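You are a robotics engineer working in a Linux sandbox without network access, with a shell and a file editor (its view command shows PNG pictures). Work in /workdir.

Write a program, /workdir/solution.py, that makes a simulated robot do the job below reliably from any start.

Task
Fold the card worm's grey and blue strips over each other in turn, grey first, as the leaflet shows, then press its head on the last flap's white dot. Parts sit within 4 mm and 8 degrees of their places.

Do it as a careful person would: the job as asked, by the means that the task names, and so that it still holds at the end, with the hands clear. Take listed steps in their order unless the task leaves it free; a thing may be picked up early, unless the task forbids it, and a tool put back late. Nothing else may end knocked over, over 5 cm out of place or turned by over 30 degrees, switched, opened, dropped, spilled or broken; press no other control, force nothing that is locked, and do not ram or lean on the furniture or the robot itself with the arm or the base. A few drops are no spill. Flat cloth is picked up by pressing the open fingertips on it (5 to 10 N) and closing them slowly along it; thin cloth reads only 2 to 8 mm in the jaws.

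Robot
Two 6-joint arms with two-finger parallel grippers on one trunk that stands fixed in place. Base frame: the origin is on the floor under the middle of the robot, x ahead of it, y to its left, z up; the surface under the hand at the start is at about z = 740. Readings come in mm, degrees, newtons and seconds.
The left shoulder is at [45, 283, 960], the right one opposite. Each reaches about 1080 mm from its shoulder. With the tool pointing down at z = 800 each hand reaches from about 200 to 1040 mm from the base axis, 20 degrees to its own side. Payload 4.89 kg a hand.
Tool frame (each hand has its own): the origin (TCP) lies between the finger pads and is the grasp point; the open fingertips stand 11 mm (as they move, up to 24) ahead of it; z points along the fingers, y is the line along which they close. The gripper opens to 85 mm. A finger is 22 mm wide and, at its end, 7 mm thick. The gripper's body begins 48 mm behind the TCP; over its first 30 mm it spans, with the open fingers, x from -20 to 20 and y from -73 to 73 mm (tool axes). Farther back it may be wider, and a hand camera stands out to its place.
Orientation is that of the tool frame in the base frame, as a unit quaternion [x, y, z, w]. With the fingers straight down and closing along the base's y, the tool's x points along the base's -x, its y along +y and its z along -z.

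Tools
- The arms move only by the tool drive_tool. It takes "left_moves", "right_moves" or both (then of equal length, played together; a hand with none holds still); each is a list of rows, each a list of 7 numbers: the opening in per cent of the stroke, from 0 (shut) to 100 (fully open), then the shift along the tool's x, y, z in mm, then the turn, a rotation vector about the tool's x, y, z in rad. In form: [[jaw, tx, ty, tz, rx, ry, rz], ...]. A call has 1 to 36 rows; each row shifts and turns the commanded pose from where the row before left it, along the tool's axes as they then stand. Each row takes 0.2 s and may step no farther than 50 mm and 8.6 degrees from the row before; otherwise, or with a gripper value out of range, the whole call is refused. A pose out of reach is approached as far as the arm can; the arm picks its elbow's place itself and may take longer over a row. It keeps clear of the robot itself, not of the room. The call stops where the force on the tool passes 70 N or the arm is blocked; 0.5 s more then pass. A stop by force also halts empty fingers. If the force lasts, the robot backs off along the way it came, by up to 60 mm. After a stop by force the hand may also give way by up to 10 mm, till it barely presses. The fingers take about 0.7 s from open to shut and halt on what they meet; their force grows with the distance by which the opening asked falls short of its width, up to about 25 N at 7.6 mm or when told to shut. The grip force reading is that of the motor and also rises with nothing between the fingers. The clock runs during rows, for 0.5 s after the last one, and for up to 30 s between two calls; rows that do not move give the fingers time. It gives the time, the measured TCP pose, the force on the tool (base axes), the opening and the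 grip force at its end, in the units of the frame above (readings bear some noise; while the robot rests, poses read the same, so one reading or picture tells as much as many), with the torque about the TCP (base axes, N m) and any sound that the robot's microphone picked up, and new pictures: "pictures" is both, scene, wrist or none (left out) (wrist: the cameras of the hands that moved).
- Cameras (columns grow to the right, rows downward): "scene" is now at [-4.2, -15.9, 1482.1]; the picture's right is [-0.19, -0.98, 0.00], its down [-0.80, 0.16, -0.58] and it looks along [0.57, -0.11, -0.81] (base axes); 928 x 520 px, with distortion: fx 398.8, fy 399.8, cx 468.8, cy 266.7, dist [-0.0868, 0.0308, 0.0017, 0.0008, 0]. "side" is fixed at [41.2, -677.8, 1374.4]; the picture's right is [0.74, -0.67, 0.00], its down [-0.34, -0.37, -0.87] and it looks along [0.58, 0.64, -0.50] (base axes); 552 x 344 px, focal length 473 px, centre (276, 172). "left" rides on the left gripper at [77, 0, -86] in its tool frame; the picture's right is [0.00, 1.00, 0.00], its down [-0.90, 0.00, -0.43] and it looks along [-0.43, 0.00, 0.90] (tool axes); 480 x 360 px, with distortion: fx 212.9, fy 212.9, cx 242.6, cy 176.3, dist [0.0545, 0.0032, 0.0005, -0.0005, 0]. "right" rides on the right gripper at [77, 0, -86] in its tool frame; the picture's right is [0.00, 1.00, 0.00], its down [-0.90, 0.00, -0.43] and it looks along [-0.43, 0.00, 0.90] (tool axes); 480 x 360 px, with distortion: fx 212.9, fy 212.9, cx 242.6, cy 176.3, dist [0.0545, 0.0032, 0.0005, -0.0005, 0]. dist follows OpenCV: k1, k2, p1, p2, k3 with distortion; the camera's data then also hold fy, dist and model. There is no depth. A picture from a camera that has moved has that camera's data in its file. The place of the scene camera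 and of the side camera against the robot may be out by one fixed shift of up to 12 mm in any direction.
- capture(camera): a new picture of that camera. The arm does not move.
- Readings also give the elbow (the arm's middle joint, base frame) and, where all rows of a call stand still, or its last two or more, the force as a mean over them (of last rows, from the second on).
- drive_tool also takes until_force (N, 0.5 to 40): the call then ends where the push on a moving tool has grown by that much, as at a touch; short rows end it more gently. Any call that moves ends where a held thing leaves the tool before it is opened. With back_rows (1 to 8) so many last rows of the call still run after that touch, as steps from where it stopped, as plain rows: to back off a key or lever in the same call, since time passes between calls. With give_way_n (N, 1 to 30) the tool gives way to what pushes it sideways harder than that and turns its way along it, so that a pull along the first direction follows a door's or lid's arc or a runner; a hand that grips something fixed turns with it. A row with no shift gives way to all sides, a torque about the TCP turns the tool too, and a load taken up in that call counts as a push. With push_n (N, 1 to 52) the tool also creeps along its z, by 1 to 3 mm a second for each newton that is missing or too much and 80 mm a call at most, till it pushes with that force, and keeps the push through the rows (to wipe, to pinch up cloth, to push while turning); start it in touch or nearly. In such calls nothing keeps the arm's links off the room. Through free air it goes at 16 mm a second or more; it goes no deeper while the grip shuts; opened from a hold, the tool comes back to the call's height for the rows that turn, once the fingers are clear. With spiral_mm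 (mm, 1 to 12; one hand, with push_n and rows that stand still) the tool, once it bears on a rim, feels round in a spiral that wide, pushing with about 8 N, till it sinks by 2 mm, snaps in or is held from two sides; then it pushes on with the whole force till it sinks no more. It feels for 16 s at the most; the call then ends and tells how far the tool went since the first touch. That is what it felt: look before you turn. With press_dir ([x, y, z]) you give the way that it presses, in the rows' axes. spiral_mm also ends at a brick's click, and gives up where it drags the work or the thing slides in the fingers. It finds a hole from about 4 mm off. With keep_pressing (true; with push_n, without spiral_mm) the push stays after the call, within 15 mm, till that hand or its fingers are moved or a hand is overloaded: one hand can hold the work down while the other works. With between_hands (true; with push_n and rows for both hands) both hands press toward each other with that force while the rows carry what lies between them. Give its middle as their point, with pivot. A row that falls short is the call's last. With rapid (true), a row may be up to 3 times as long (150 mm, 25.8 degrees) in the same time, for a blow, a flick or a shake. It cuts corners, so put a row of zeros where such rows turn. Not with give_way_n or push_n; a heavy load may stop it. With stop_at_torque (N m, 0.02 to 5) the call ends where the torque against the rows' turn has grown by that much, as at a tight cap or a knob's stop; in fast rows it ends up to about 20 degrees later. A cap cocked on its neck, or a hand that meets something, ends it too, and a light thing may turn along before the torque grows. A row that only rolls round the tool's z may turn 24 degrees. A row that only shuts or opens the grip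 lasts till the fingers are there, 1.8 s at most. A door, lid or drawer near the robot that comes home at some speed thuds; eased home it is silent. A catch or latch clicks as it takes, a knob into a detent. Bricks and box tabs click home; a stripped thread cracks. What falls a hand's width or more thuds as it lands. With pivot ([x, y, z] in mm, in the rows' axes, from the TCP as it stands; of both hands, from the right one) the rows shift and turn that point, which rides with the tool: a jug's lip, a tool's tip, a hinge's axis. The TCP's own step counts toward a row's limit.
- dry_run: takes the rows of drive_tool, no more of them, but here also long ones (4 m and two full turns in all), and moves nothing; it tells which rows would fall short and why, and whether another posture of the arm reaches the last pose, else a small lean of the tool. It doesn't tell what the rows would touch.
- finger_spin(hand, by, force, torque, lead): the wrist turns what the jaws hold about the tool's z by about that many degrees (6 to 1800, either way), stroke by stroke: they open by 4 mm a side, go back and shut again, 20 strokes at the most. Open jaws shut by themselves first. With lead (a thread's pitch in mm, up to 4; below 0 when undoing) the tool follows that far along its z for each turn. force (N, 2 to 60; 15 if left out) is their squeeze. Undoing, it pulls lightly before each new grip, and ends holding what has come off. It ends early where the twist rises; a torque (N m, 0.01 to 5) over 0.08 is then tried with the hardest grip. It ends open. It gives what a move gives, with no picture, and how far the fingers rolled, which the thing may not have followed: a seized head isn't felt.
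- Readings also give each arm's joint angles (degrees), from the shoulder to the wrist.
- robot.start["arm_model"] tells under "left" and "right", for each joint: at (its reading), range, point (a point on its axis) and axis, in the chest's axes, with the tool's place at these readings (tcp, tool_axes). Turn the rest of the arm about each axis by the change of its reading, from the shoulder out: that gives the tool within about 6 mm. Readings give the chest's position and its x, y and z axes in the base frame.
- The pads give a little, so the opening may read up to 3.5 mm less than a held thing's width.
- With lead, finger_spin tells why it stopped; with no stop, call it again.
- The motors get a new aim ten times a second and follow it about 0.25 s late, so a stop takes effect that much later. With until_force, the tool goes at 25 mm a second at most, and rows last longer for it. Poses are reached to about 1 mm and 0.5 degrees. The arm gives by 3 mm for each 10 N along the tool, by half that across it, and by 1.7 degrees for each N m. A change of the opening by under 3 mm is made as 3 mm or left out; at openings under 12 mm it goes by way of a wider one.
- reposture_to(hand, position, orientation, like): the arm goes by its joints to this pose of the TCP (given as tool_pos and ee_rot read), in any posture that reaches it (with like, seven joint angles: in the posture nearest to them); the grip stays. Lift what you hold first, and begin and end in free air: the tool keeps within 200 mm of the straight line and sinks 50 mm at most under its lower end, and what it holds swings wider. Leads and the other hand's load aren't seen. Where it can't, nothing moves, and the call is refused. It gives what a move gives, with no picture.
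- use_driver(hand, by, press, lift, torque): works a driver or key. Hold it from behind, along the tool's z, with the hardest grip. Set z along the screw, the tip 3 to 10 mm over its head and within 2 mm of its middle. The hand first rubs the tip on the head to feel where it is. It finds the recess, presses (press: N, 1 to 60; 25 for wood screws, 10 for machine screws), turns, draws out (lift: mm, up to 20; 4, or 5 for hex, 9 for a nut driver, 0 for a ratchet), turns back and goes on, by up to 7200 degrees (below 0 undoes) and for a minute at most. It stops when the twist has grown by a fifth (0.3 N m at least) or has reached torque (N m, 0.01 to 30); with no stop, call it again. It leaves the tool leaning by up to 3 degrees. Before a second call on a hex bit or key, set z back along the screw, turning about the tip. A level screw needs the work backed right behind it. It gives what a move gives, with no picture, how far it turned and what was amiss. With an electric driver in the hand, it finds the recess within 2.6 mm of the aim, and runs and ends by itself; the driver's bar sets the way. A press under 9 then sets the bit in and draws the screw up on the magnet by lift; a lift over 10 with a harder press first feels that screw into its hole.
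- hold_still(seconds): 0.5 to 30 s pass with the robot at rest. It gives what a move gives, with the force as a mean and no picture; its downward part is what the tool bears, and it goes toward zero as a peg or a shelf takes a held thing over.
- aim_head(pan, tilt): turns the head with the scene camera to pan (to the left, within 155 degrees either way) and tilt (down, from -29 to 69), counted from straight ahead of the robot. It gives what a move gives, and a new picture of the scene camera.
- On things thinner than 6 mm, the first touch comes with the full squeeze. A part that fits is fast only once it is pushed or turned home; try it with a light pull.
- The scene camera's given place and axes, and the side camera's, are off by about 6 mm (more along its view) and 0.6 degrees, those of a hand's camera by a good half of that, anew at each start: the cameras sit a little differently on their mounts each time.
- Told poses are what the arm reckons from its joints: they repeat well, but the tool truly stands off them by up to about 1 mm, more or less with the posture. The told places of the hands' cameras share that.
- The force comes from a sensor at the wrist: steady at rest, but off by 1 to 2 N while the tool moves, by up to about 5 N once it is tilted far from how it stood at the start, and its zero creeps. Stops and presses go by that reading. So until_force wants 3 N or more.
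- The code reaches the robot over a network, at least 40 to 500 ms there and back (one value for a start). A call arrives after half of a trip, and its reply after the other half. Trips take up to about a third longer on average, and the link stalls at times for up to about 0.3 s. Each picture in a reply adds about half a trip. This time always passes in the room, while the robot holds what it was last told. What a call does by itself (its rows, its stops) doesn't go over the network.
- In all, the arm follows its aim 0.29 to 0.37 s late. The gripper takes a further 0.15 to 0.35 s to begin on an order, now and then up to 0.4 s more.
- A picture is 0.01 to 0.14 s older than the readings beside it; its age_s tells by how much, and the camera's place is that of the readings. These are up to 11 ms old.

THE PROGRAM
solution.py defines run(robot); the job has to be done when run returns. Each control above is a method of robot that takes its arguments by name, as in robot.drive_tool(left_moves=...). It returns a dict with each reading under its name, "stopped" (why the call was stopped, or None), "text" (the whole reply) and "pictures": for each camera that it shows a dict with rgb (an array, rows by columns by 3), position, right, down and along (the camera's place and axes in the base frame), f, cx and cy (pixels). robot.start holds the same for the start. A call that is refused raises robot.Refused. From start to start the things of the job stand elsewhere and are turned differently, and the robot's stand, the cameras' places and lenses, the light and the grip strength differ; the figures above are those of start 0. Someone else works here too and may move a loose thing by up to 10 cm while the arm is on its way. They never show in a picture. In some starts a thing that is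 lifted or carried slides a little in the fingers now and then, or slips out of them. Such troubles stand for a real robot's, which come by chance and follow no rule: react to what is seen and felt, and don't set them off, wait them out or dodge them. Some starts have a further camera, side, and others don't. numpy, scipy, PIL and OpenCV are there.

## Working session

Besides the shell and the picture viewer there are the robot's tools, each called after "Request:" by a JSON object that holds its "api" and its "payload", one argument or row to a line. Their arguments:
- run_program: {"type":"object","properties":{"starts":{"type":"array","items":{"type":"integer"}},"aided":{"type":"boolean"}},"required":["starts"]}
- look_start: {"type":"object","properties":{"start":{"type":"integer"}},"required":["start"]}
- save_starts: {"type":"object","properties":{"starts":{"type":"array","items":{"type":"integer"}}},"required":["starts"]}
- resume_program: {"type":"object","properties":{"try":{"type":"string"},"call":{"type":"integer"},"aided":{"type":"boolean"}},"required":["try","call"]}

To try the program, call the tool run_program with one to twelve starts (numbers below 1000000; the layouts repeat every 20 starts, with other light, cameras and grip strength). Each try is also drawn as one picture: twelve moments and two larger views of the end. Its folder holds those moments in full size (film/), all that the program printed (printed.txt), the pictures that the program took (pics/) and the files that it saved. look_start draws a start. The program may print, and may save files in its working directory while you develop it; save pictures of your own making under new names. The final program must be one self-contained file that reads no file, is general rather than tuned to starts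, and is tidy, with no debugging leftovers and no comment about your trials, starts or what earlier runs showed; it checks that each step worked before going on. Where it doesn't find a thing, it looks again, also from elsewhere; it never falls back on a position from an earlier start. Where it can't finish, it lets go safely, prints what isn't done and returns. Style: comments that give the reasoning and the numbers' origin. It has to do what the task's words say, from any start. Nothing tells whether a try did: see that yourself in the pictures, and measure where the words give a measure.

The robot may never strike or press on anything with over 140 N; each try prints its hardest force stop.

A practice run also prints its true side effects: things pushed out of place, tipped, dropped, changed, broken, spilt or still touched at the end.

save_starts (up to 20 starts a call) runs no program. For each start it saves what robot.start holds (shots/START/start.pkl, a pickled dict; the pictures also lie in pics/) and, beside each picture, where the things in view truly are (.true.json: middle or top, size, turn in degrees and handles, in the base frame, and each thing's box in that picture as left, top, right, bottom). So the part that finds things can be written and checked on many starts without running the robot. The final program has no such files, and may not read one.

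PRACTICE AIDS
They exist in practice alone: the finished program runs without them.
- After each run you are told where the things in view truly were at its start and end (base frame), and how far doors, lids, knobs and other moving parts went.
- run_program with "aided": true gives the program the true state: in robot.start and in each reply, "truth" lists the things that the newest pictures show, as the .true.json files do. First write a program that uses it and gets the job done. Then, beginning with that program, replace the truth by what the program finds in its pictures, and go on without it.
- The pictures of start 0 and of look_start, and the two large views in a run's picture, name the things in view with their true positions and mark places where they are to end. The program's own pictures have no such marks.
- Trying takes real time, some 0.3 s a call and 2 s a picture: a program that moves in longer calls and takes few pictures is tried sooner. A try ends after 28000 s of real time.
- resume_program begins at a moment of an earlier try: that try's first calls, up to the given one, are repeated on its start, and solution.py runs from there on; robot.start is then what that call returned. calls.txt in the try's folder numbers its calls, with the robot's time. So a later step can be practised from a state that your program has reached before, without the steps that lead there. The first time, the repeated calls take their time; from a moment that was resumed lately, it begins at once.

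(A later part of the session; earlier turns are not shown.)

```bash
cd /workdir && sed -n 840,1260p worm.py
```

```text
        strips = np.vstack([work(footprint(done)) for done in range(self.done, FOLDS + 1)])
        return np.minimum(gap(spots, strips) - 45, gap(spots, work.origin) - 170)

    def arrange(self, _):
        """Make the next move toward: the worm at its work place, the head out of the way."""
        self.survey()
        if self.worm_way():
            if self.clear_of_way(self.dome) > 0:
                self.move_worm()
                return False
        elif self.clear_of_folds(self.dome) > 0:
            self.measure_worm()
            return True
        # The worm's way counts most, as the head can be moved again; then a short carry.
        spots = self.free_spots()
        merit = (3 * np.minimum(self.clear_of_way(spots), 20) + np.minimum(self.clear_of_folds(spots), 20)
                 - 0.02 * gap(spots, self.dome) - 0.05 * np.abs(spots[:, 0] - self.work_place().origin[0]))
        self.take_head(self.measure_head(), 0)
        self.put_head_down(spots[merit.argmax()])
        return False

    def move_worm(self):
        """Carry the worm by its leaf, 4 mm above the board."""
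        arm = self.right
        turn = wrap(WORK_HEADING - self.worm.heading)
        heading = min((WORK_HEADING - turn, WORK_HEADING + 180 - turn),
                      key=lambda each: max(WRIST_RANGE[0] - each, each - WRIST_RANGE[1], -15))
        self.hover(self.worm(LEAF_GRIP), heading, 70)
        views = self.eyes.look("right", "scene")
        worm = self.eyes.find_worm(views, self.board, self.height)
        if not (worm and worm.near(self.worm, 20, 10)):
            raise Trouble("the worm is not where it was seen")
        heading += wrap(worm.heading - self.worm.heading)
        self.worm = worm
        self.track_head(views[::-1])
        if self.clear_of_way(self.dome) < -10:
            raise Trouble("the head stands in the worm's way")
        arm.go((worm(LEAF_GRIP) + 45 * UP, upright(heading)))
        if arm.creep(worm(LEAF_GRIP), 4, 2.5):
            raise Trouble("the fingers met something beside the leaf")
        arm.clasp(LEAF_GRIP_WIDTH)
        if not arm.holds():
            raise Trouble("the leaf is not in the jaws")
        arm.go(*[(place(LEAF_GRIP) + 4 * UP, upright(heading + place.heading - worm.heading))
                 for place in [worm] + self.worm_way()], step=12)
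        arm.creep(arm.aim[0] - 4 * UP, 3, 0.6)
        arm.let_go()
        arm.ease(90 * UP)

    def take_head(self, head, turn):
        """Grip the upright head so that the wrist can then turn it by so much."""
        shapes = self.worm(footprint(self.done)), self.worm(card_footprint(self.done))

        def merit(heading):
            # First room for the fingers (22 wide, to 40 off the axis) beside the worm, or at least
            # beside its card, and for the camera and the knuckles before the leaflet, which leans
            # away; then an easy wrist.
            hand = Place(head.origin, heading)
            fingers = hand([(x, y, 0) for x in (-11, 0, 11) for y in (-40, -27, 27, 40)])
            body = hand([(100, 0, 0), (0, 60, 0), (0, -60, 0)])
            return (sum(min(gap(fingers, shape).min(), 15) for shape in shapes)
                    + min(self.board.to_leaflet(body).min() + 25, 0)
                    - 0.01 * abs(heading + turn / 2 - sum(WRIST_RANGE) / 2))

        low, high = WRIST_RANGE
        heading = max((each for each in range(low, high + 1, 5) if low <= each + turn <= high), key=merit)
        self.grip_head(head(0, 0, HEAD_GRIP), heading)

    def grip_head(self, point, heading, slack=0):
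        """Come down round the head and shut the jaws. A touch may end the way so much early."""
        arm = self.right
        arm.jaw = 63  # 6 mm to spare on either side
        arm.follow(arm.swing(point + 52 * UP, heading))
        arm.settle()
        if arm.creep(point, 4, 2.5) and arm.aim[0][2] >= point[2] + slack:
            raise Trouble("the fingers met something beside the head")
        arm.clasp(HEAD_WIDTH)
        if not arm.holds():
            raise Trouble("the head is not in the jaws")

    def put_head_down(self, spot, heading=None, tilt=0):
        """Carry the head to a spot of the board, only as high as its way asks, and set it down by touch.

        Given a heading, the hand first turns to it and tilts by so much, camera up.
        """
        arm, goal = self.right, spot + HEAD_GRIP * UP
        over_worm = gap(np.linspace(arm.aim[0], goal, 40), self.worm(footprint(self.done))).min() < 42
        height = max(goal[2] + (40 + 5 * self.done if over_worm else 12), arm.aim[0][2] + 4)
        arm.go(np.array([*arm.aim[0][:2], height]), np.array([*goal[:2], height]), step=20)
        if heading is not None:
            arm.follow(arm.swing(arm.aim[0], heading))
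            arm.go((arm.aim[0], upright(heading) @ Rotation.from_euler("y", tilt, degrees=True).as_matrix()))
        arm.go(np.array([*goal[:2], min(height, goal[2] + 22)]), step=20)  # a fallen head may hang so much lower
        arm.creep(goal, 3, 0.6)
        arm.let_go()
        arm.ease(70 * UP)

    def stand_head_up(self, middle, tips):
        """Take a fallen head across its foot to the bare board, and tip it upright if it lies on its side.

        It lies at 100 degrees and falls onto its foot from under 55, so a tilt of the hand by 65 will do.
        The hand can tilt that far only with its camera up, which must be on the feelers' side.
        A head that leans on the worm, upright or upside down, settles by itself on the bare board.
        """
        lean = np.mean(tips, axis=0) - middle if tips else unit((middle - self.worm.origin) * (1, 1, 0))
        lying = np.linalg.norm(lean) > 23  # the tips are 31 from the middle, so this is over 45 degrees
        heading = wrist_heading(heading_of(lean))
        in_range = WRIST_RANGE[0] <= heading <= WRIST_RANGE[1]
        # The pads reach 20 past the TCP. They must cover the widest ring, which is toward the foot,
        # and stay off the board, which is nearest where the head leans with its tips up.
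        point = middle - 0.15 * lean + (18 if tips and not lying else 11) * UP
        self.grip_head(point, heading if in_range else wrist_heading(heading + 180), slack=8)
        # 70 mm of room for the head to rock and for the tilted hand, which lies low for 120 mm to the
        # right of it. Nearer than x = 370, that pose would fold the arm against the robot's body.
        spots, shape = self.free_spots(), self.worm(footprint(self.done))
        room = np.min([gap(spots - (0, right, 0), shape) for right in (0, 60, 120)]
                      + [self.board.margin(spots), self.board.to_leaflet(spots) - 40, spots[:, 0] - 300], axis=0)
        spot = spots[np.argmax(np.minimum(room, 70) - 0.02 * gap(spots, middle))]
        if not lying:
            self.put_head_down(spot)
        elif in_range:
            self.put_head_down(spot, 90, 65)
        else:
            self.put_head_down(spot, 330)  # still lying, but turned so that the next grip can tilt it

    # Folding. Points are given in the flap's frame: x along the strip that is to be folded,
    # from the stack's middle, and y toward the folding hand.

    def flap(self):
        return self.worm.turned(90 * self.done)

    def hands(self):
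        """The folding hand, which comes from the side of the other strip, and the pinning hand."""
        return (self.left, self.right) if self.flap().axes[1, 1] > 0 else (self.right, self.left)

    def stand_by(self):
        """Both hands wait above their sides of the strip, with the worm in their cameras."""
        flap, paths = self.flap(), {}
        for arm, side in zip(self.hands(), (1, -1)):
            arm.jaw = 0
            paths[arm] = arm.route(shut_tip(flap(0, 60 * side, 110), arm.slanted(flap.heading + 90 * side, 60)))
        drive(paths)

    def inspect(self):
        """Find the worm anew and return the angle of the strip in turn, or None."""
        self.stand_by()
        views = self.eyes.look(*CAMERAS)
        worm = self.eyes.find_worm(views, self.board, self.height)
        if worm is None:
            return None
        self.worm = worm
        self.track_head(views)
        return strip_angle(views, worm, self.done)

    def fold(self, number):
        if not self.worm or self.dome is None:
            self.insist(self.arrange, 10)
        angle = self.inspect() if number else 0  # the first round follows a look, with the strip flat
        if angle is not None and angle >= FOLDED:
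            return True
        if angle is None or not self.worm.near(self.work_place(), 25, 9) or self.clear_of_folds(self.dome) < -15:
            self.insist(self.arrange, 10)
            return False
        # The card takes a crease from 15 N on; press with nearly twice that, and more if it sprang back.
        self.turn_flap(angle, 28 + 5 * min(number, 3))
        return (self.inspect() or 0) >= FOLDED

    def pin(self, arm, over, point):
        """Come down by way of over on a point of the worm, and keep 14 N on it, since it lies loose."""
        axes = arm.slanted(self.flap().heading - 90)
        arm.go(shut_tip(over, axes), shut_tip(point + 14 * UP, axes), step=15)
        if not arm.creep(arm.aim[0] - 20 * UP, 4, 1.25) or abs(arm.tip_height() - point[2]) > 6:
            raise Trouble("the worm is not under the pinning finger")
        arm.press(14, [arm.aim] * 8, keep=True)

    def turn_flap(self, angle, force):
        """Lay the strip over the stack, from the angle at which it stands, and press its crease."""
        flap, top = self.flap(), hinge_height(self.done)
        folder, pinner = self.hands()
        axes = folder.slanted(flap.heading + 90)
        self.stand_by()

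        def behind_strip(degrees, across=12):
            # The fingertip stays on the flap next to the crease; farther out it would bend the next one.
            radius = np.interp(degrees, (0, 90, 150), (40, 34, 24))
            return shut_tip(flap(HINGE + radius * math.cos(math.radians(degrees)), across,
                                 top + radius * math.sin(math.radians(degrees))), axes)

        def pin_leaf():
            # Beside the stack, and far enough inside the rim not to tip the leaf; its tail has more room.
            across = (32, 34, 32, 40)[self.done % 4]
            self.pin(pinner, flap(-5, -across, top + 12), flap(0, -across, LEAF_THICK))

        # A rising strip would open the folds under it and, just past upright, wedge on their edge.
        # So the stack is pinned until the flap needs the finger's room, at about 120 degrees.
        low = angle < 120
        if low:
            self.pin(pinner, flap(-10, -20, top + 45), flap(-10, -10, top))
        else:
            pin_leaf()
        pinned = self.eyes.find_worm(self.eyes.look(folder.name), self.board, self.height, learn=False)
        if not (pinned and pinned.near(self.worm, 5, 7)):
            raise Trouble("the worm has moved")
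        if angle < 22:
            self.raise_strip(folder)

        start = max(angle - 32, 10)  # the fingertip's corner takes up 32 degrees of the arc
        if start > 10:
            beside, _ = behind_strip(start, 45)
            folder.go((beside + 40 * UP, axes), beside, behind_strip(start), step=15)
        else:
            # In under the raised strip; where the leaf's tail lies below, farther out and above that.
            along, up = (80, 19) if self.done % 4 == 2 else (70, top - 17)
            folder.go(*[shut_tip(flap(point), axes) for point in
                        ((along, 42, up + 40), (along, 42, up), (along, 12, up))], step=15)
        if low:
            folder.go(*[behind_strip(degrees) for degrees in np.arange(98, start - 1, -8)[::-1]], step=8)
            pinner.ease(8 * UP)
            pin_leaf()
            start = 98
        folder.go(*[behind_strip(degrees) for degrees in np.arange(146, start, -8)[::-1]], step=8)
        self.press_crease(folder, force)
        folder.go(shut_tip(flap(30, 45, top + 35), axes))
        pinner.ease(15 * UP - 8 * flap.axes[1])

    def raise_strip(self, folder):
        """Bend the flat strip up with the lower finger of the open hand.

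        Only one finger fits under it. Held near 70 degrees for some seconds, the card comes back
        to about 30, which lets the shut fingers in.
        """
        flap, top = self.flap(), hinge_height(self.done)
        axes = folder.slanted(flap.heading + 90)
        # The fingertip passes just above the board, or above the leaf's tail for the short last strip.
        along, up, entry = 68, (8, 8, 9.3, 10, 10, 10, 19)[self.done], axes
        if self.done == 2:
            # Here the long grey strip hangs low over the tail: go in past the tail, flatter, and
            # turned by 20 degrees to keep the wrist off the leaflet.
            along, entry = 88, folder.slanted(flap.heading + 110, 33)

        folder.go(shut_tip(flap(along, 45, up + 90), entry))
        folder.grip(100)
        folder.go(lower_tip(flap(along, 30, up + 30), entry), lower_tip(flap(along, 30, up), entry), step=25)
        folder.go(lower_tip(flap(along, 10, up), entry), step=10)
        folder.go(lower_tip(flap(along, 10, up + 20), entry), lower_tip(flap(60, 10, top + 18), axes),
                  lower_tip(flap(50, 10, top + 26), axes), step=6)
        self.robot.hold_still(seconds=5)
        folder.go(*[lower_tip(flap(point), axes) for point in
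                    ((75, 10, top + 5), (75, 38, top + 5), (55, 38, top + 45))], step=15)
        folder.grip(0)

    def press_crease(self, folder, force):
        """Press with the fingertips' 22 mm edge laid across the crease.

        Only force within 3 mm of the crease sets it. So the edge starts tilted onto the crease
        and rocks level, which also lays the flap flat.
        """
        flap, top = self.flap(), hinge_height(self.done)
        axes = folder.slanted(flap.heading + 90)
        edge_to_tip = 5 * UP - 4.9 * flap.axes[1]  # 7 mm of finger, at the hand's slope

        def rocked(edge, degrees):
            tilt = Rotation.from_rotvec(math.radians(degrees) * flap.axes[1]).as_matrix()
            return shut_tip(edge + tilt @ edge_to_tip, tilt @ axes)

        folder.go(rocked(flap(HINGE + 0.5, 14, top + 8), 3), step=8)
        if not folder.creep(folder.aim[0] - 14 * UP, 4, 1.25):
            raise Trouble("the crease is not under the finger")
        edge = folder.aim[0] - rocked(0, 3)[0]
        tilts = np.r_[[3] * 7, np.arange(3, -1.1, -0.5), -1]  # seven rows for the force to build up
        folder.press(force, [rocked(edge, degrees) for degrees in tilts])
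        folder.ease(25 * UP)

    # The head

    def dot(self):
        """The head's place: on the stack's middle, facing the way the blue strip first lay (leaflet)."""
        return Place(self.worm(0, 0, STACK_TOP), self.worm.heading + 90)

    def head_in_jaws(self, view):
        """Where the head shows in the right hand's level frame, if it is upright between the pads."""
        hand = self.right.place()
        head = self.right.holds() and find_head(view, self.board, hand.origin[2] - HEAD_GRIP)
        return head.seen_from(hand) if head else None

    def set_head(self, _):
        """Make the next move toward: the head standing on the dot, pressed, and found to hold."""
        self.survey()
        views = self.measure_worm()
        # A head on the board is at least 67 off the stack's middle; one on top shows about 30 off.
        head = self.measure_head(views if apart(self.dome, self.worm.origin) < 50 else None)
        on_stack = abs(head.origin[2] - self.dot().origin[2]) < 5
        # The task allows 4 mm and 8 degrees; the rest is left for the error of this look.
        in_place = on_stack and head.near(self.dot(), 3.2, 6)
        if in_place and self.glued:
            return True
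        self.glued = False
        if in_place:
            self.press_head(head)
            self.test_glue(head)
        elif on_stack:
            self.peel_head(head)
        else:
            self.place_head(head)
        return False

    def place_head(self, head):
        """Stand the head on the dot. The glue may take at once, so it must be right beforehand."""
        arm = self.right
        self.take_head(head, wrap(self.dot().heading - head.heading))
        hand, held = arm.place(), self.head_in_jaws(*self.eyes.look("right"))
        if not (held and held.near(head.seen_from(hand), 5, 15)):
            self.set_head_aside()
            return
        # The jaws centre the head between them; along the pads the look from above is the truer one.
        seat = hand.local(head.origin) * (1, 0, 1)
        heading = wrist_heading(self.dot().heading - held.heading)
        goal = Place(self.dot().origin, heading)(-seat)
        arm.go(np.array([*arm.aim[0][:2], goal[2] + CARRY_HEIGHT]), step=12)
        arm.follow(arm.swing(goal + CARRY_HEIGHT * UP, heading, step=20))

        views = self.eyes.look("right", "scene")
        worm = self.eyes.find_worm(views, self.board, self.height, learn=False)
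        carried = self.head_in_jaws(views[0])
        if worm and worm.near(self.worm, 3, 5) and carried and carried.near(held, 2, 3.5):
            self.release_head(goal)
        else:  # the worm has moved, or the head has slid in the jaws
            self.worm = worm or self.worm
            self.set_head_aside()

    def set_head_aside(self):
        """Stand the held head on the nearest free spot of the board, to be measured and gripped anew."""
        spots = self.free_spots()
        self.put_head_down(spots[gap(spots, self.right.aim[0]).argmin()])

    def release_head(self, point):
        """Lower the hand to the point at which the head stands on the stack, and let go."""
        arm = self.right
        arm.settle()
        arm.go(point + 12 * UP, step=8)
        arm.creep(point + UP, 3, 0.7)
        arm.let_go()
        arm.ease(70 * UP)

    def press_head(self, head):
        """Press the head on the dot with one fingertip on its crown, 3 mm before the feelers.

        It must be free to lie flat; in the jaws it would bear on its rim. The 10 N for 3 s are
        a firm finger's press, and well under what creases the card.
        """
        arm, opening = self.right, 32  # the other finger passes 7 mm behind the head
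        crown = head(3.5 - opening / 2, 0, HEAD_CROWN + SHUT_TIP)
        arm.jaw = 100 * opening / STROKE
        arm.follow(arm.swing(crown + 35 * UP, wrist_heading(head.heading - 90)))
        arm.settle()
        arm.go(crown + 16 * UP, step=8)  # level with the feelers' tips
        if not arm.creep(crown - 8 * UP, 3, 0.7):
            raise Trouble("the head is not under the finger")
        arm.press(10, [arm.aim] * 15)
        arm.ease(35 * UP)

    def test_glue(self, head):
        """Try the head with a light pull. From the face's side the camera sees the leaf best."""
        point = head(0, 0, HEAD_GRIP)
        self.grip_head(point, wrist_heading(head.heading))
        glued = self.worm_follows()
        self.release_head(point)
        self.glued = glued

    def worm_follows(self):
        """Lift the gripped head by 20 mm and tell whether the light worm comes along.

        Its leaf then seems some 8 mm off to the hand's slanted camera; left lying, under 1 mm.
        """
        arm = self.right
        before = self.eyes.find_worm(self.eyes.look("right"), self.board, self.height, learn=False)
        arm.go(arm.aim[0] + 20 * UP, step=4)
        after = self.eyes.find_worm(self.eyes.look("right"), self.board, self.height, learn=False)
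        if not (before and arm.holds()):
            raise Trouble("the pull on the head told nothing")
        return not (after and after.near(before, 2.5, 4))

    def peel_head(self, head):
        """Take a misplaced head off the stack. If the glue has taken, a press on its rim pries it loose."""
        arm, point = self.right, head(0, 0, HEAD_GRIP)
        self.grip_head(point, wrist_heading(self.dot().heading))
        axes = arm.aim[1]
        for tilt in (-3, 3, -5, 5):
            if not self.worm_follows():
                self.set_head_aside()
                return
            arm.go((point + 5 * UP, axes @ Rotation.from_euler("x", tilt, degrees=True).as_matrix()), step=4)
            arm.press(20, [arm.aim] * 10)
            arm.ease(15 * UP)
            arm.go((point + 8 * UP, axes), point + 2 * UP, step=4)
        self.release_head(point)


def run(robot):
    job = Job(robot)
    try:
        job.insist(job.calibrate, 4)
        job.insist(job.arrange, 12)
        while job.done < FOLDS:
            job.insist(job.fold, 7)
            job.done += 1
        job.insist(job.set_head, 16)
        print("Done: seven folds, and the head is glued on the dot.")
    except GiveUp as reason:
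        folds = "folds %d to %d, and " % (job.done + 1, FOLDS) if job.done < FOLDS else ""
        print("Not done: %sgluing the head on its dot (%s)." % (folds, reason))
    try:
        job.park()
    except (Trouble, robot.Refused) as trouble:
        print("The hands are off the work but not parked:", trouble)
```

```bash
cd /workdir && python3 - <<'E'
import ast,re,collections
src=open('worm.py').read()
t=ast.parse(src)
defs=set();uses=collections.Counter()
for n in ast.walk(t):
    if isinstance(n,(ast.FunctionDef,ast.ClassDef)): defs.add(n.name)
    if isinstance(n,ast.Name):
        if isinstance(n.ctx,ast.Store): defs.add(n.id)
        else: uses[n.id]+=1
    if isinstance(n,ast.Attribute):
        if isinstance(n.ctx,ast.Store): defs.add(n.attr)
        else: uses[n.attr]+=1
print('unused',sorted(d for d in defs if not uses[d] and not d.startswith('__')))
print('maxlen',max(len(l) for l in src.splitlines()))
for w in ('_DATA','truth','open(','debug','dbg','imwrite','pickle','start 0','trial','earlier','print('):
    print(w,[i+1 for i,l in enumerate(src.splitlines()) if w in l])
E
cp worm.py solution.py && python3 -m py_compile solution.py && md5sum solution.py worm.py worm_v5.py
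```

```text
unused ['_', 'run']
maxlen 117
_DATA []
truth []
open( []
debug []
dbg []
imwrite []
pickle []
start 0 []
trial []
earlier []
print( [159, 169, 171, 789, 795, 822, 834, 840, 891, 926, 954, 1247, 1250, 1254]
024251a14bb89cf10c982bd7ce05fa02  solution.py
024251a14bb89cf10c982bd7ce05fa02  worm.py
024251a14bb89cf10c982bd7ce05fa02  worm_v5.py
```

Request:
{"api": "run_program", "payload": {
  "starts": [100,101,103,104,109,111,113,114,116,117,118,119]
}}

```text
start 100: the program ran to its end; ended at 784 s after 359 calls; force stops 0; side effects: none; picture: runs/057_start100/film.png
truly, at the start (base frame, mm): card worm middle [552.0, -39.0, 762.0], turned -100.0 degrees; worm head middle [450.0, -123.0, 772.0], turned -58.0 degrees; card worm last grey flap middle [587.0, 162.0, 766.0], turned to -0.0 degrees (shut -180.0, open 0.0); blue tape gun middle [664.0, 327.0, 769.0], turned 5.0 degrees; card worm third grey flap middle [578.0, 108.0, 769.0], turned to -0.0 degrees (shut 180.0, open 0.0); card worm second grey flap middle [570.0, 64.0, 771.0], turned to -0.7 degrees (shut -180.0, open 0.0); card worm first grey flap middle [562.0, 20.0, 773.0], turned to -2.2 degrees (shut 180.0, open 0.0); concertina leaflet middle [744.0, -40.0, 882.0], turned -91.0 degrees; card worm first blue flap middle [510.0, -17.0, 773.0], turned to -0.6 degrees (shut 180.0, open 0.0); card worm second blue flap middle [466.0, -9.0, 773.0], turned to -0.0 degrees (shut -180.0, open 0.0); concertina project board middle [585.0, -38.0, 744.0], turned -91.0 degrees; brown carton right wall middle [640.0, 535.0, 745.0], turned to 2.0 degrees (shut 90.0, open 0.0); card worm third blue flap middle [409.0, 1.0, 772.0], turned to -0.0 degrees (shut 180.0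, open 0.0); brown carton right bottom flap middle [550.0, 535.0, 745.0], turned to -0.0 degrees (shut 90.0, open 0.0); brown carton right top flap middle [730.0, 535.0, 745.0], turned to -0.0 degrees (shut 90.0, open 0.0); brown carton back wall middle [640.0, 570.0, 752.0], turned to 178.0 degrees (shut 90.0, open 0.0)
truly, at the end (base frame, mm): card worm middle [490.0, -11.0, 762.0], turned -45.0 degrees; worm head middle [480.0, 0.0, 810.0], turned -45.0 degrees; brown carton back bottom flap middle [546.0, 570.0, 752.0], turned to 0.0 degrees (shut 90.0, open 0.0); brown carton right bottom flap middle [550.0, 535.0, 745.0], turned to -0.0 degrees (shut 90.0, open 0.0); brown carton back wall middle [640.0, 570.0, 752.0], turned to 178.0 degrees (shut 90.0, open 0.0); brown carton right wall middle [640.0, 535.0, 745.0], turned to 2.0 degrees (shut 90.0, open 0.0); brown carton front bottom flap middle [546.0, 740.0, 742.0], turned to 0.0 degrees (shut 90.0, open 0.0); brown carton right top flap middle [730.0, 535.0, 745.0], turned to -0.0 degrees (shut 90.0, open 0.0); brown carton back top flap middle [734.0, 570.0, 752.0], turned to 0.0 degrees (shut 90.0, open 0.0); blue tape gun middle [664.0, 327.0, 769.0], turned 5.0 degrees; brown carton left bottom flap middle [550.0, 775.0, 749.0], turned to 0.0 degrees (shut 90.0, open 0.0); brown carton left wall middle [640.0, 775.0, 749.0], turned to 2.0 degrees (shut 90.0, open 0.0); brown carton front top flap middle [734.0, 740.0, 742.0], turned to 0.0 degrees (shut 90.0, open 0.0); brown carton left top flap middle [730.0, 775.0, 749.0], turned to 0.0 degrees (shut 90.0, open 0.0)
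truly, parts that move: card worm last grey flap turns from -180 (shut) to 0 (open) degrees: -0 at the start, -181.7 to 0.1 on the way, -181.4 at the end; card worm third grey flap turns from 180 (shut) to 0 (open) degrees: -0 at the start, -1.9 to 181.4 on the way, 180.8 at the end; card worm second grey flap turns from -180 (shut) to 0 (open) degrees: -0.7 at the start, -181 to 1.9 on the way, -180.7 at the end; card worm first grey flap turns from 180 (shut) to 0 (open) degrees: -2.2 at the start, -2.2 to 184 on the way, 180.7 at the end; card worm first blue flap turns from 180 (shut) to 0 (open) degrees: -0.6 at the start, -0.6 to 181 on the way, 180.7 at the end; card worm second blue flap turns from -180 (shut) to 0 (open) degrees: -0 at the start, -181.7 to 0.7 on the way, -181.3 at the end; brown carton right wall turns from 90 (shut) to 0 (open) degrees: 2 at the start, 2 to 2 on the way, 2 at the end; card worm third blue flap turns from 180 (shut) to 0 (open) degrees: -0 at the start, -0.1 to 180.9 on the way, 180.6 at the end
Done: seven folds, and the head is glued on the dot.

start 101: the program ran to its end; ended at 836 s after 361 calls; force stops 0; side effects: none; picture: runs/057_start101/film.png
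truly, at the start (base frame, mm): card worm middle [439.0, -53.0, 762.0], turned -92.0 degrees; worm head middle [262.0, 20.0, 772.0], turned 169.0 degrees; blue tape gun middle [563.0, 327.0, 769.0], turned 5.0 degrees; card worm last grey flap middle [447.0, 151.0, 766.0], turned to -0.0 degrees (shut -180.0, open 0.0); concertina leaflet middle [645.0, -16.0, 882.0], turned -92.0 degrees; card worm third grey flap middle [445.0, 96.0, 769.0], turned to -0.0 degrees (shut 180.0, open 0.0); card worm second grey flap middle [443.0, 51.0, 771.0], turned to -0.6 degrees (shut -180.0, open 0.0); card worm first grey flap middle [442.0, 6.0, 773.0], turned to -2.1 degrees (shut 180.0, open 0.0); brown carton right top flap middle [630.0, 535.0, 745.0], turned to -0.0 degrees (shut 90.0, open 0.0); concertina project board middle [486.0, -10.0, 744.0], turned -92.0 degrees; brown carton right wall middle [540.0, 535.0, 745.0], turned to 2.0 degrees (shut 90.0, open 0.0); brown carton back top flap middle [634.0, 570.0, 752.0], turned to 0.0 degrees (shut 90.0, open 0.0); brown carton back wall middle [540.0, 570.0, 752.0], turned to 178.0 degrees (shut 90.0, open 0.0); brown carton right bottom flap middle [450.0, 535.0, 745.0], turned to -0.0 degrees (shut 90.0, open 0.0); card worm first blue flap middle [395.0, -37.0, 774.0], turned to -0.5 degrees (shut 180.0, open 0.0); brown carton back bottom flap middle [446.0, 570.0, 752.0], turned to 0.0 degrees (shut 90.0, open 0.0)
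truly, at the end (base frame, mm): card worm middle [392.0, -9.0, 762.0], turned -45.0 degrees; worm head middle [380.0, 2.0, 810.0], turned -45.0 degrees; brown carton back bottom flap middle [446.0, 570.0, 752.0], turned to 0.0 degrees (shut 90.0, open 0.0); brown carton right bottom flap middle [450.0, 535.0, 745.0], turned to -0.0 degrees (shut 90.0, open 0.0); brown carton back wall middle [540.0, 570.0, 752.0], turned to 178.0 degrees (shut 90.0, open 0.0); brown carton right wall middle [540.0, 535.0, 745.0], turned to 2.0 degrees (shut 90.0, open 0.0); brown carton back top flap middle [634.0, 570.0, 752.0], turned to 0.0 degrees (shut 90.0, open 0.0); brown carton right top flap middle [630.0, 535.0, 745.0], turned to -0.0 degrees (shut 90.0, open 0.0); blue tape gun middle [563.0, 327.0, 769.0], turned 5.0 degrees; brown carton front bottom flap middle [446.0, 740.0, 742.0], turned to 0.0 degrees (shut 90.0, open 0.0); brown carton left bottom flap middle [450.0, 775.0, 749.0], turned to 0.0 degrees (shut 90.0, open 0.0); brown carton left wall middle [540.0, 775.0, 749.0], turned to 2.0 degrees (shut 90.0, open 0.0); brown carton left top flap middle [630.0, 775.0, 749.0], turned to 0.0 degrees (shut 90.0, open 0.0); carton leaflet middle [873.0, 645.0, 873.0], turned -90.0 degrees
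truly, parts that move: card worm last grey flap turns from -180 (shut) to 0 (open) degrees: -0 at the start, -181.8 to 0.1 on the way, -181.4 at the end; card worm third grey flap turns from 180 (shut) to 0 (open) degrees: -0 at the start, -1.8 to 181.4 on the way, 180.8 at the end; card worm second grey flap turns from -180 (shut) to 0 (open) degrees: -0.6 at the start, -181.1 to 1.9 on the way, -180.7 at the end; card worm first grey flap turns from 180 (shut) to 0 (open) degrees: -2.1 at the start, -2.1 to 184 on the way, 180.7 at the end; brown carton right top flap turns from 90 (shut) to 0 (open) degrees: -0 at the start, -0 to -0 on the way, -0 at the end; brown carton right wall turns from 90 (shut) to 0 (open) degrees: 2 at the start, 2 to 2 on the way, 2 at the end; brown carton back top flap turns from 90 (shut) to 0 (open) degrees: 0 at the start, 0 to 0 on the way, 0 at the end; brown carton back wall turns from 90 (shut) to 0 (open) degrees: 178 at the start, 178 to 178 on the way, 178 at the end
Done: seven folds, and the head is glued on the dot.

start 103: the program ran to its end; ended at 867 s after 361 calls; force stops 0; side effects: none; picture: runs/057_start103/film.png
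truly, at the start (base frame, mm): card worm middle [467.0, -75.0, 762.0], turned -91.0 degrees; worm head middle [362.0, 19.0, 772.0], turned -57.0 degrees; card worm last grey flap middle [470.0, 129.0, 766.0], turned to -0.0 degrees (shut -180.0, open 0.0); card worm third grey flap middle [469.0, 75.0, 769.0], turned to -0.0 degrees (shut 180.0, open 0.0); card worm second grey flap middle [469.0, 30.0, 771.0], turned to -0.6 degrees (shut -180.0, open 0.0); blue tape gun middle [563.0, 327.0, 769.0], turned 5.0 degrees; concertina leaflet middle [671.0, -33.0, 882.0], turned -91.0 degrees; card worm first grey flap middle [468.0, -15.0, 773.0], turned to -2.1 degrees (shut 180.0, open 0.0); concertina project board middle [513.0, -31.0, 744.0], turned -91.0 degrees; card worm first blue flap middle [422.0, -60.0, 774.0], turned to -0.5 degrees (shut 180.0, open 0.0); card worm second blue flap middle [377.0, -59.0, 773.0], turned to -0.0 degrees (shut -180.0, open 0.0); card worm third blue flap middle [320.0, -58.0, 773.0], turned to -0.0 degrees (shut 180.0, open 0.0)
truly, at the end (base frame, mm): card worm middle [409.0, 0.0, 762.0], turned -45.0 degrees; worm head middle [399.0, 10.0, 810.0], turned -45.0 degrees; brown carton back bottom flap middle [446.0, 570.0, 752.0], turned to 0.0 degrees (shut 90.0, open 0.0); brown carton right bottom flap middle [450.0, 535.0, 745.0], turned to -0.0 degrees (shut 90.0, open 0.0); brown carton back wall middle [540.0, 570.0, 752.0], turned to 178.0 degrees (shut 90.0, open 0.0); brown carton right wall middle [540.0, 535.0, 745.0], turned to 2.0 degrees (shut 90.0, open 0.0); brown carton right top flap middle [630.0, 535.0, 745.0], turned to -0.0 degrees (shut 90.0, open 0.0); brown carton back top flap middle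 [634.0, 570.0, 752.0], turned to 0.0 degrees (shut 90.0, open 0.0); blue tape gun middle [563.0, 327.0, 769.0], turned 5.0 degrees; brown carton front bottom flap middle [446.0, 740.0, 742.0], turned to 0.0 degrees (shut 90.0, open 0.0); brown carton left bottom flap middle [450.0, 775.0, 749.0], turned to 0.0 degrees (shut 90.0, open 0.0); brown carton left wall middle [540.0, 775.0, 749.0], turned to 2.0 degrees (shut 90.0, open 0.0); brown carton front top flap middle [634.0, 740.0, 742.0], turned to 0.0 degrees (shut 90.0, open 0.0); brown carton left top flap middle [630.0, 775.0, 749.0], turned to 0.0 degrees (shut 90.0, open 0.0); carton leaflet middle [873.0, 645.0, 873.0], turned -90.0 degrees
truly, parts that move: card worm last grey flap turns from -180 (shut) to 0 (open) degrees: -0 at the start, -181.8 to -0 on the way, -181.4 at the end; card worm third grey flap turns from 180 (shut) to 0 (open) degrees: -0 at the start, -2 to 181.3 on the way, 180.8 at the end; card worm second grey flap turns from -180 (shut) to 0 (open) degrees: -0.6 at the start, -181 to 1.9 on the way, -180.7 at the end; card worm first grey flap turns from 180 (shut) to 0 (open) degrees: -2.1 at the start, -2.6 to 184 on the way, 180.7 at the end; card worm first blue flap turns from 180 (shut) to 0 (open) degrees: -0.5 at the start, -1.1 to 181 on the way, 180.7 at the end; card worm second blue flap turns from -180 (shut) to 0 (open) degrees: -0 at the start, -181.8 to 0.6 on the way, -181.3 at the end; card worm third blue flap turns from 180 (shut) to 0 (open) degrees: -0 at the start, -0.1 to 181 on the way, 180.7 at the end; brown carton back bottom flap turns from 90 (shut) to 0 (open) degrees: 0 at the start, 0 to 0 on the way, 0 at the end
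Done: seven folds, and the head is glued on the dot.

start 104: the program ran to its end; ended at 700 s after 360 calls; force stops 0; side effects: none; picture: runs/057_start104/film.png
truly, at the start (base frame, mm): card worm middle [445.0, -124.0, 762.0], turned -93.0 degrees; worm head middle [305.0, -53.0, 772.0], turned 173.0 degrees; concertina leaflet middle [651.0, -89.0, 882.0], turned -93.0 degrees; card worm last grey flap middle [454.0, 80.0, 766.0], turned to -0.0 degrees (shut -180.0, open 0.0); card worm third grey flap middle [452.0, 25.0, 769.0], turned to -0.0 degrees (shut 180.0, open 0.0); card worm second grey flap middle [450.0, -19.0, 771.0], turned to -0.6 degrees (shut -180.0, open 0.0); blue tape gun middle [564.0, 277.0, 769.0], turned 5.0 degrees; card worm first grey flap middle [448.0, -64.0, 773.0], turned to -2.1 degrees (shut 180.0, open 0.0); concertina project board middle [492.0, -81.0, 744.0], turned -93.0 degrees; card worm first blue flap middle [401.0, -107.0, 774.0], turned to -0.5 degrees (shut 180.0, open 0.0); card worm second blue flap middle [356.0, -105.0, 773.0], turned to -0.0 degrees (shut -180.0, open 0.0); card worm third blue flap middle [298.0, -103.0, 773.0], turned to -0.0 degrees (shut 180.0, open 0.0)
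truly, at the end (base frame, mm): card worm middle [399.0, -10.0, 762.0], turned -44.0 degrees; worm head middle [389.0, 0.0, 810.0], turned -45.0 degrees; brown carton back bottom flap middle [446.0, 520.0, 752.0], turned to 0.0 degrees (shut 90.0, open 0.0); brown carton back wall middle [540.0, 520.0, 752.0], turned to 178.0 degrees (shut 90.0, open 0.0); brown carton right bottom flap middle [450.0, 485.0, 745.0], turned to -0.0 degrees (shut 90.0, open 0.0); brown carton right wall middle [540.0, 485.0, 745.0], turned to 2.0 degrees (shut 90.0, open 0.0); brown carton back top flap middle [634.0, 520.0, 752.0], turned to 0.0 degrees (shut 90.0, open 0.0); brown carton right top flap middle [630.0, 485.0, 745.0], turned to -0.0 degrees (shut 90.0, open 0.0); brown carton front bottom flap middle [446.0, 690.0, 742.0], turned to 0.0 degrees (shut 90.0, open 0.0); brown carton left bottom flap middle [450.0, 725.0, 749.0], turned to 0.0 degrees (shut 90.0, open 0.0); brown carton left wall middle [540.0, 725.0, 749.0], turned to 2.0 degrees (shut 90.0, open 0.0); brown carton front top flap middle [634.0, 690.0, 742.0], turned to 0.0 degrees (shut 90.0, open 0.0); blue tape gun middle [564.0, 277.0, 769.0], turned 5.0 degrees; brown carton left top flap middle [630.0, 725.0, 749.0], turned to 0.0 degrees (shut 90.0, open 0.0); concertina project board middle [493.0, -82.0, 744.0], turned -93.0 degrees; carton leaflet middle [874.0, 595.0, 873.0], turned -90.0 degrees
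truly, parts that move: card worm last grey flap turns from -180 (shut) to 0 (open) degrees: -0 at the start, -181.8 to 0.1 on the way, -181.4 at the end; card worm third grey flap turns from 180 (shut) to 0 (open) degrees: -0 at the start, -1.7 to 181.4 on the way, 180.8 at the end; card worm second grey flap turns from -180 (shut) to 0 (open) degrees: -0.6 at the start, -181.1 to 1.8 on the way, -180.7 at the end; card worm first grey flap turns from 180 (shut) to 0 (open) degrees: -2.1 at the start, -2.1 to 184 on the way, 180.7 at the end; card worm first blue flap turns from 180 (shut) to 0 (open) degrees: -0.5 at the start, -0.6 to 181 on the way, 180.7 at the end; card worm second blue flap turns from -180 (shut) to 0 (open) degrees: -0 at the start, -181.8 to 0.6 on the way, -181.3 at the end; card worm third blue flap turns from 180 (shut) to 0 (open) degrees: -0 at the start, -0.2 to 180.9 on the way, 180.6 at the end; brown carton back bottom flap turns from 90 (shut) to 0 (open) degrees: 0 at the start, 0 to 0 on the way, 0 at the end
Done: seven folds, and the head is glued on the dot.

start 109: the program ran to its end; ended at 758 s after 360 calls; force stops 0; side effects: none; picture: runs/057_start109/film.png
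truly, at the start (base frame, mm): card worm middle [469.0, -77.0, 762.0], turned -86.0 degrees; worm head middle [371.0, 79.0, 772.0], turned 98.0 degrees; card worm last grey flap middle [455.0, 126.0, 766.0], turned to -0.0 degrees (shut -180.0, open 0.0); card worm third grey flap middle [459.0, 72.0, 769.0], turned to -0.0 degrees (shut 180.0, open 0.0); concertina leaflet middle [669.0, -19.0, 882.0], turned -86.0 degrees; card worm first blue flap middle [423.0, -66.0, 774.0], turned to -0.5 degrees (shut 180.0, open 0.0); card worm second grey flap middle [462.0, 27.0, 771.0], turned to -0.6 degrees (shut -180.0, open 0.0); blue tape gun middle [564.0, 327.0, 769.0], turned 5.0 degrees; card worm second blue flap middle [378.0, -69.0, 773.0], turned to -0.0 degrees (shut -180.0, open 0.0); card worm first grey flap middle [465.0, -18.0, 773.0], turned to -2.1 degrees (shut 180.0, open 0.0); concertina project board middle [511.0, -29.0, 744.0], turned -86.0 degrees; card worm third blue flap middle [321.0, -73.0, 773.0], turned to -0.0 degrees (shut 180.0, open 0.0)
truly, at the end (base frame, mm): card worm middle [415.0, -11.0, 762.0], turned -45.0 degrees; worm head middle [405.0, 0.0, 810.0], turned -45.0 degrees; brown carton back bottom flap middle [446.0, 570.0, 752.0], turned to 0.0 degrees (shut 90.0, open 0.0); brown carton right bottom flap middle [450.0, 535.0, 745.0], turned to -0.0 degrees (shut 90.0, open 0.0); brown carton back wall middle [540.0, 570.0, 752.0], turned to 178.0 degrees (shut 90.0, open 0.0); brown carton right wall middle [540.0, 535.0, 745.0], turned to 2.0 degrees (shut 90.0, open 0.0); brown carton right top flap middle [630.0, 535.0, 745.0], turned to -0.0 degrees (shut 90.0, open 0.0); brown carton back top flap middle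 [634.0, 570.0, 752.0], turned to 0.0 degrees (shut 90.0, open 0.0); blue tape gun middle [564.0, 327.0, 769.0], turned 5.0 degrees; brown carton front bottom flap middle [446.0, 740.0, 742.0], turned to 0.0 degrees (shut 90.0, open 0.0); brown carton left bottom flap middle [450.0, 775.0, 749.0], turned to 0.0 degrees (shut 90.0, open 0.0); brown carton left wall middle [540.0, 775.0, 749.0], turned to 2.0 degrees (shut 90.0, open 0.0); brown carton front top flap middle [634.0, 740.0, 742.0], turned to 0.0 degrees (shut 90.0, open 0.0); brown carton left top flap middle [630.0, 775.0, 749.0], turned to 0.0 degrees (shut 90.0, open 0.0); carton leaflet middle [874.0, 645.0, 873.0], turned -90.0 degrees
truly, parts that move: card worm last grey flap turns from -180 (shut) to 0 (open) degrees: -0 at the start, -181.7 to 0.2 on the way, -181.4 at the end; card worm third grey flap turns from 180 (shut) to 0 (open) degrees: -0 at the start, -2.1 to 181.4 on the way, 180.8 at the end; card worm first blue flap turns from 180 (shut) to 0 (open) degrees: -0.5 at the start, -0.6 to 181 on the way, 180.7 at the end; card worm second grey flap turns from -180 (shut) to 0 (open) degrees: -0.6 at the start, -181.1 to 1.7 on the way, -180.7 at the end; card worm second blue flap turns from -180 (shut) to 0 (open) degrees: -0 at the start, -181.8 to 0.6 on the way, -181.3 at the end; card worm first grey flap turns from 180 (shut) to 0 (open) degrees: -2.1 at the start, -2.1 to 184 on the way, 180.7 at the end; card worm third blue flap turns from 180 (shut) to 0 (open) degrees: -0 at the start, -0 to 180.9 on the way, 180.7 at the end; brown carton back bottom flap turns from 90 (shut) to 0 (open) degrees: 0 at the start, 0 to 0 on the way, 0 at the end
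Done: seven folds, and the head is glued on the dot.

start 111: the program ran to its end; ended at 778 s after 362 calls; force stops 0; side effects: none; picture: runs/057_start111/film.png
truly, at the start (base frame, mm): card worm middle [525.0, 40.0, 762.0], turned -69.0 degrees; worm head middle [452.0, -76.0, 772.0], turned 80.0 degrees; blue tape gun middle [614.0, 377.0, 769.0], turned 5.0 degrees; concertina leaflet middle [703.0, 32.0, 882.0], turned -92.0 degrees; card worm second grey flap middle [489.0, 138.0, 771.0], turned to -0.7 degrees (shut -180.0, open 0.0); card worm third grey flap middle [473.0, 180.0, 769.0], turned to -0.0 degrees (shut 180.0, open 0.0); card worm first grey flap middle [504.0, 96.0, 773.0], turned to -2.2 degrees (shut 180.0, open 0.0); card worm last grey flap middle [454.0, 231.0, 766.0], turned to -0.0 degrees (shut -180.0, open 0.0); card worm first blue flap middle [478.0, 38.0, 773.0], turned to -0.6 degrees (shut 180.0, open 0.0); card worm second blue flap middle [436.0, 22.0, 773.0], turned to -0.0 degrees (shut -180.0, open 0.0); concertina project board middle [545.0, 38.0, 744.0], turned -92.0 degrees; card worm third blue flap middle [382.0, 2.0, 772.0], turned to -0.0 degrees (shut 180.0, open 0.0); brown carton right top flap middle [680.0, 585.0, 745.0], turned to -0.0 degrees (shut 90.0, open 0.0); brown carton right wall middle [590.0, 585.0, 745.0], turned to 2.0 degrees (shut 90.0, open 0.0); brown carton back top flap middle [684.0, 620.0, 752.0], turned to 0.0 degrees (shut 90.0, open 0.0)
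truly, at the end (base frame, mm): card worm middle [449.0, -11.0, 762.0], turned -45.0 degrees; worm head middle [439.0, 0.0, 810.0], turned -45.0 degrees; brown carton right bottom flap middle [500.0, 585.0, 745.0], turned to -0.0 degrees (shut 90.0, open 0.0); brown carton back bottom flap middle [496.0, 620.0, 752.0], turned to 0.0 degrees (shut 90.0, open 0.0); brown carton right wall middle [590.0, 585.0, 745.0], turned to 2.0 degrees (shut 90.0, open 0.0); brown carton back wall middle [590.0, 620.0, 752.0], turned to 178.0 degrees (shut 90.0, open 0.0); blue tape gun middle [614.0, 377.0, 769.0], turned 5.0 degrees; brown carton right top flap middle [680.0, 585.0, 745.0], turned to -0.0 degrees (shut 90.0, open 0.0); brown carton back top flap middle [684.0, 620.0, 752.0], turned to 0.0 degrees (shut 90.0, open 0.0); brown carton front bottom flap middle [496.0, 790.0, 742.0], turned to 0.0 degrees (shut 90.0, open 0.0); brown carton left bottom flap middle [500.0, 825.0, 749.0], turned to 0.0 degrees (shut 90.0, open 0.0); brown carton left wall middle [590.0, 825.0, 749.0], turned to 2.0 degrees (shut 90.0, open 0.0); brown carton front top flap middle [684.0, 790.0, 742.0], turned to 0.0 degrees (shut 90.0, open 0.0); brown carton left top flap middle [680.0, 825.0, 749.0], turned to 0.0 degrees (shut 90.0, open 0.0)
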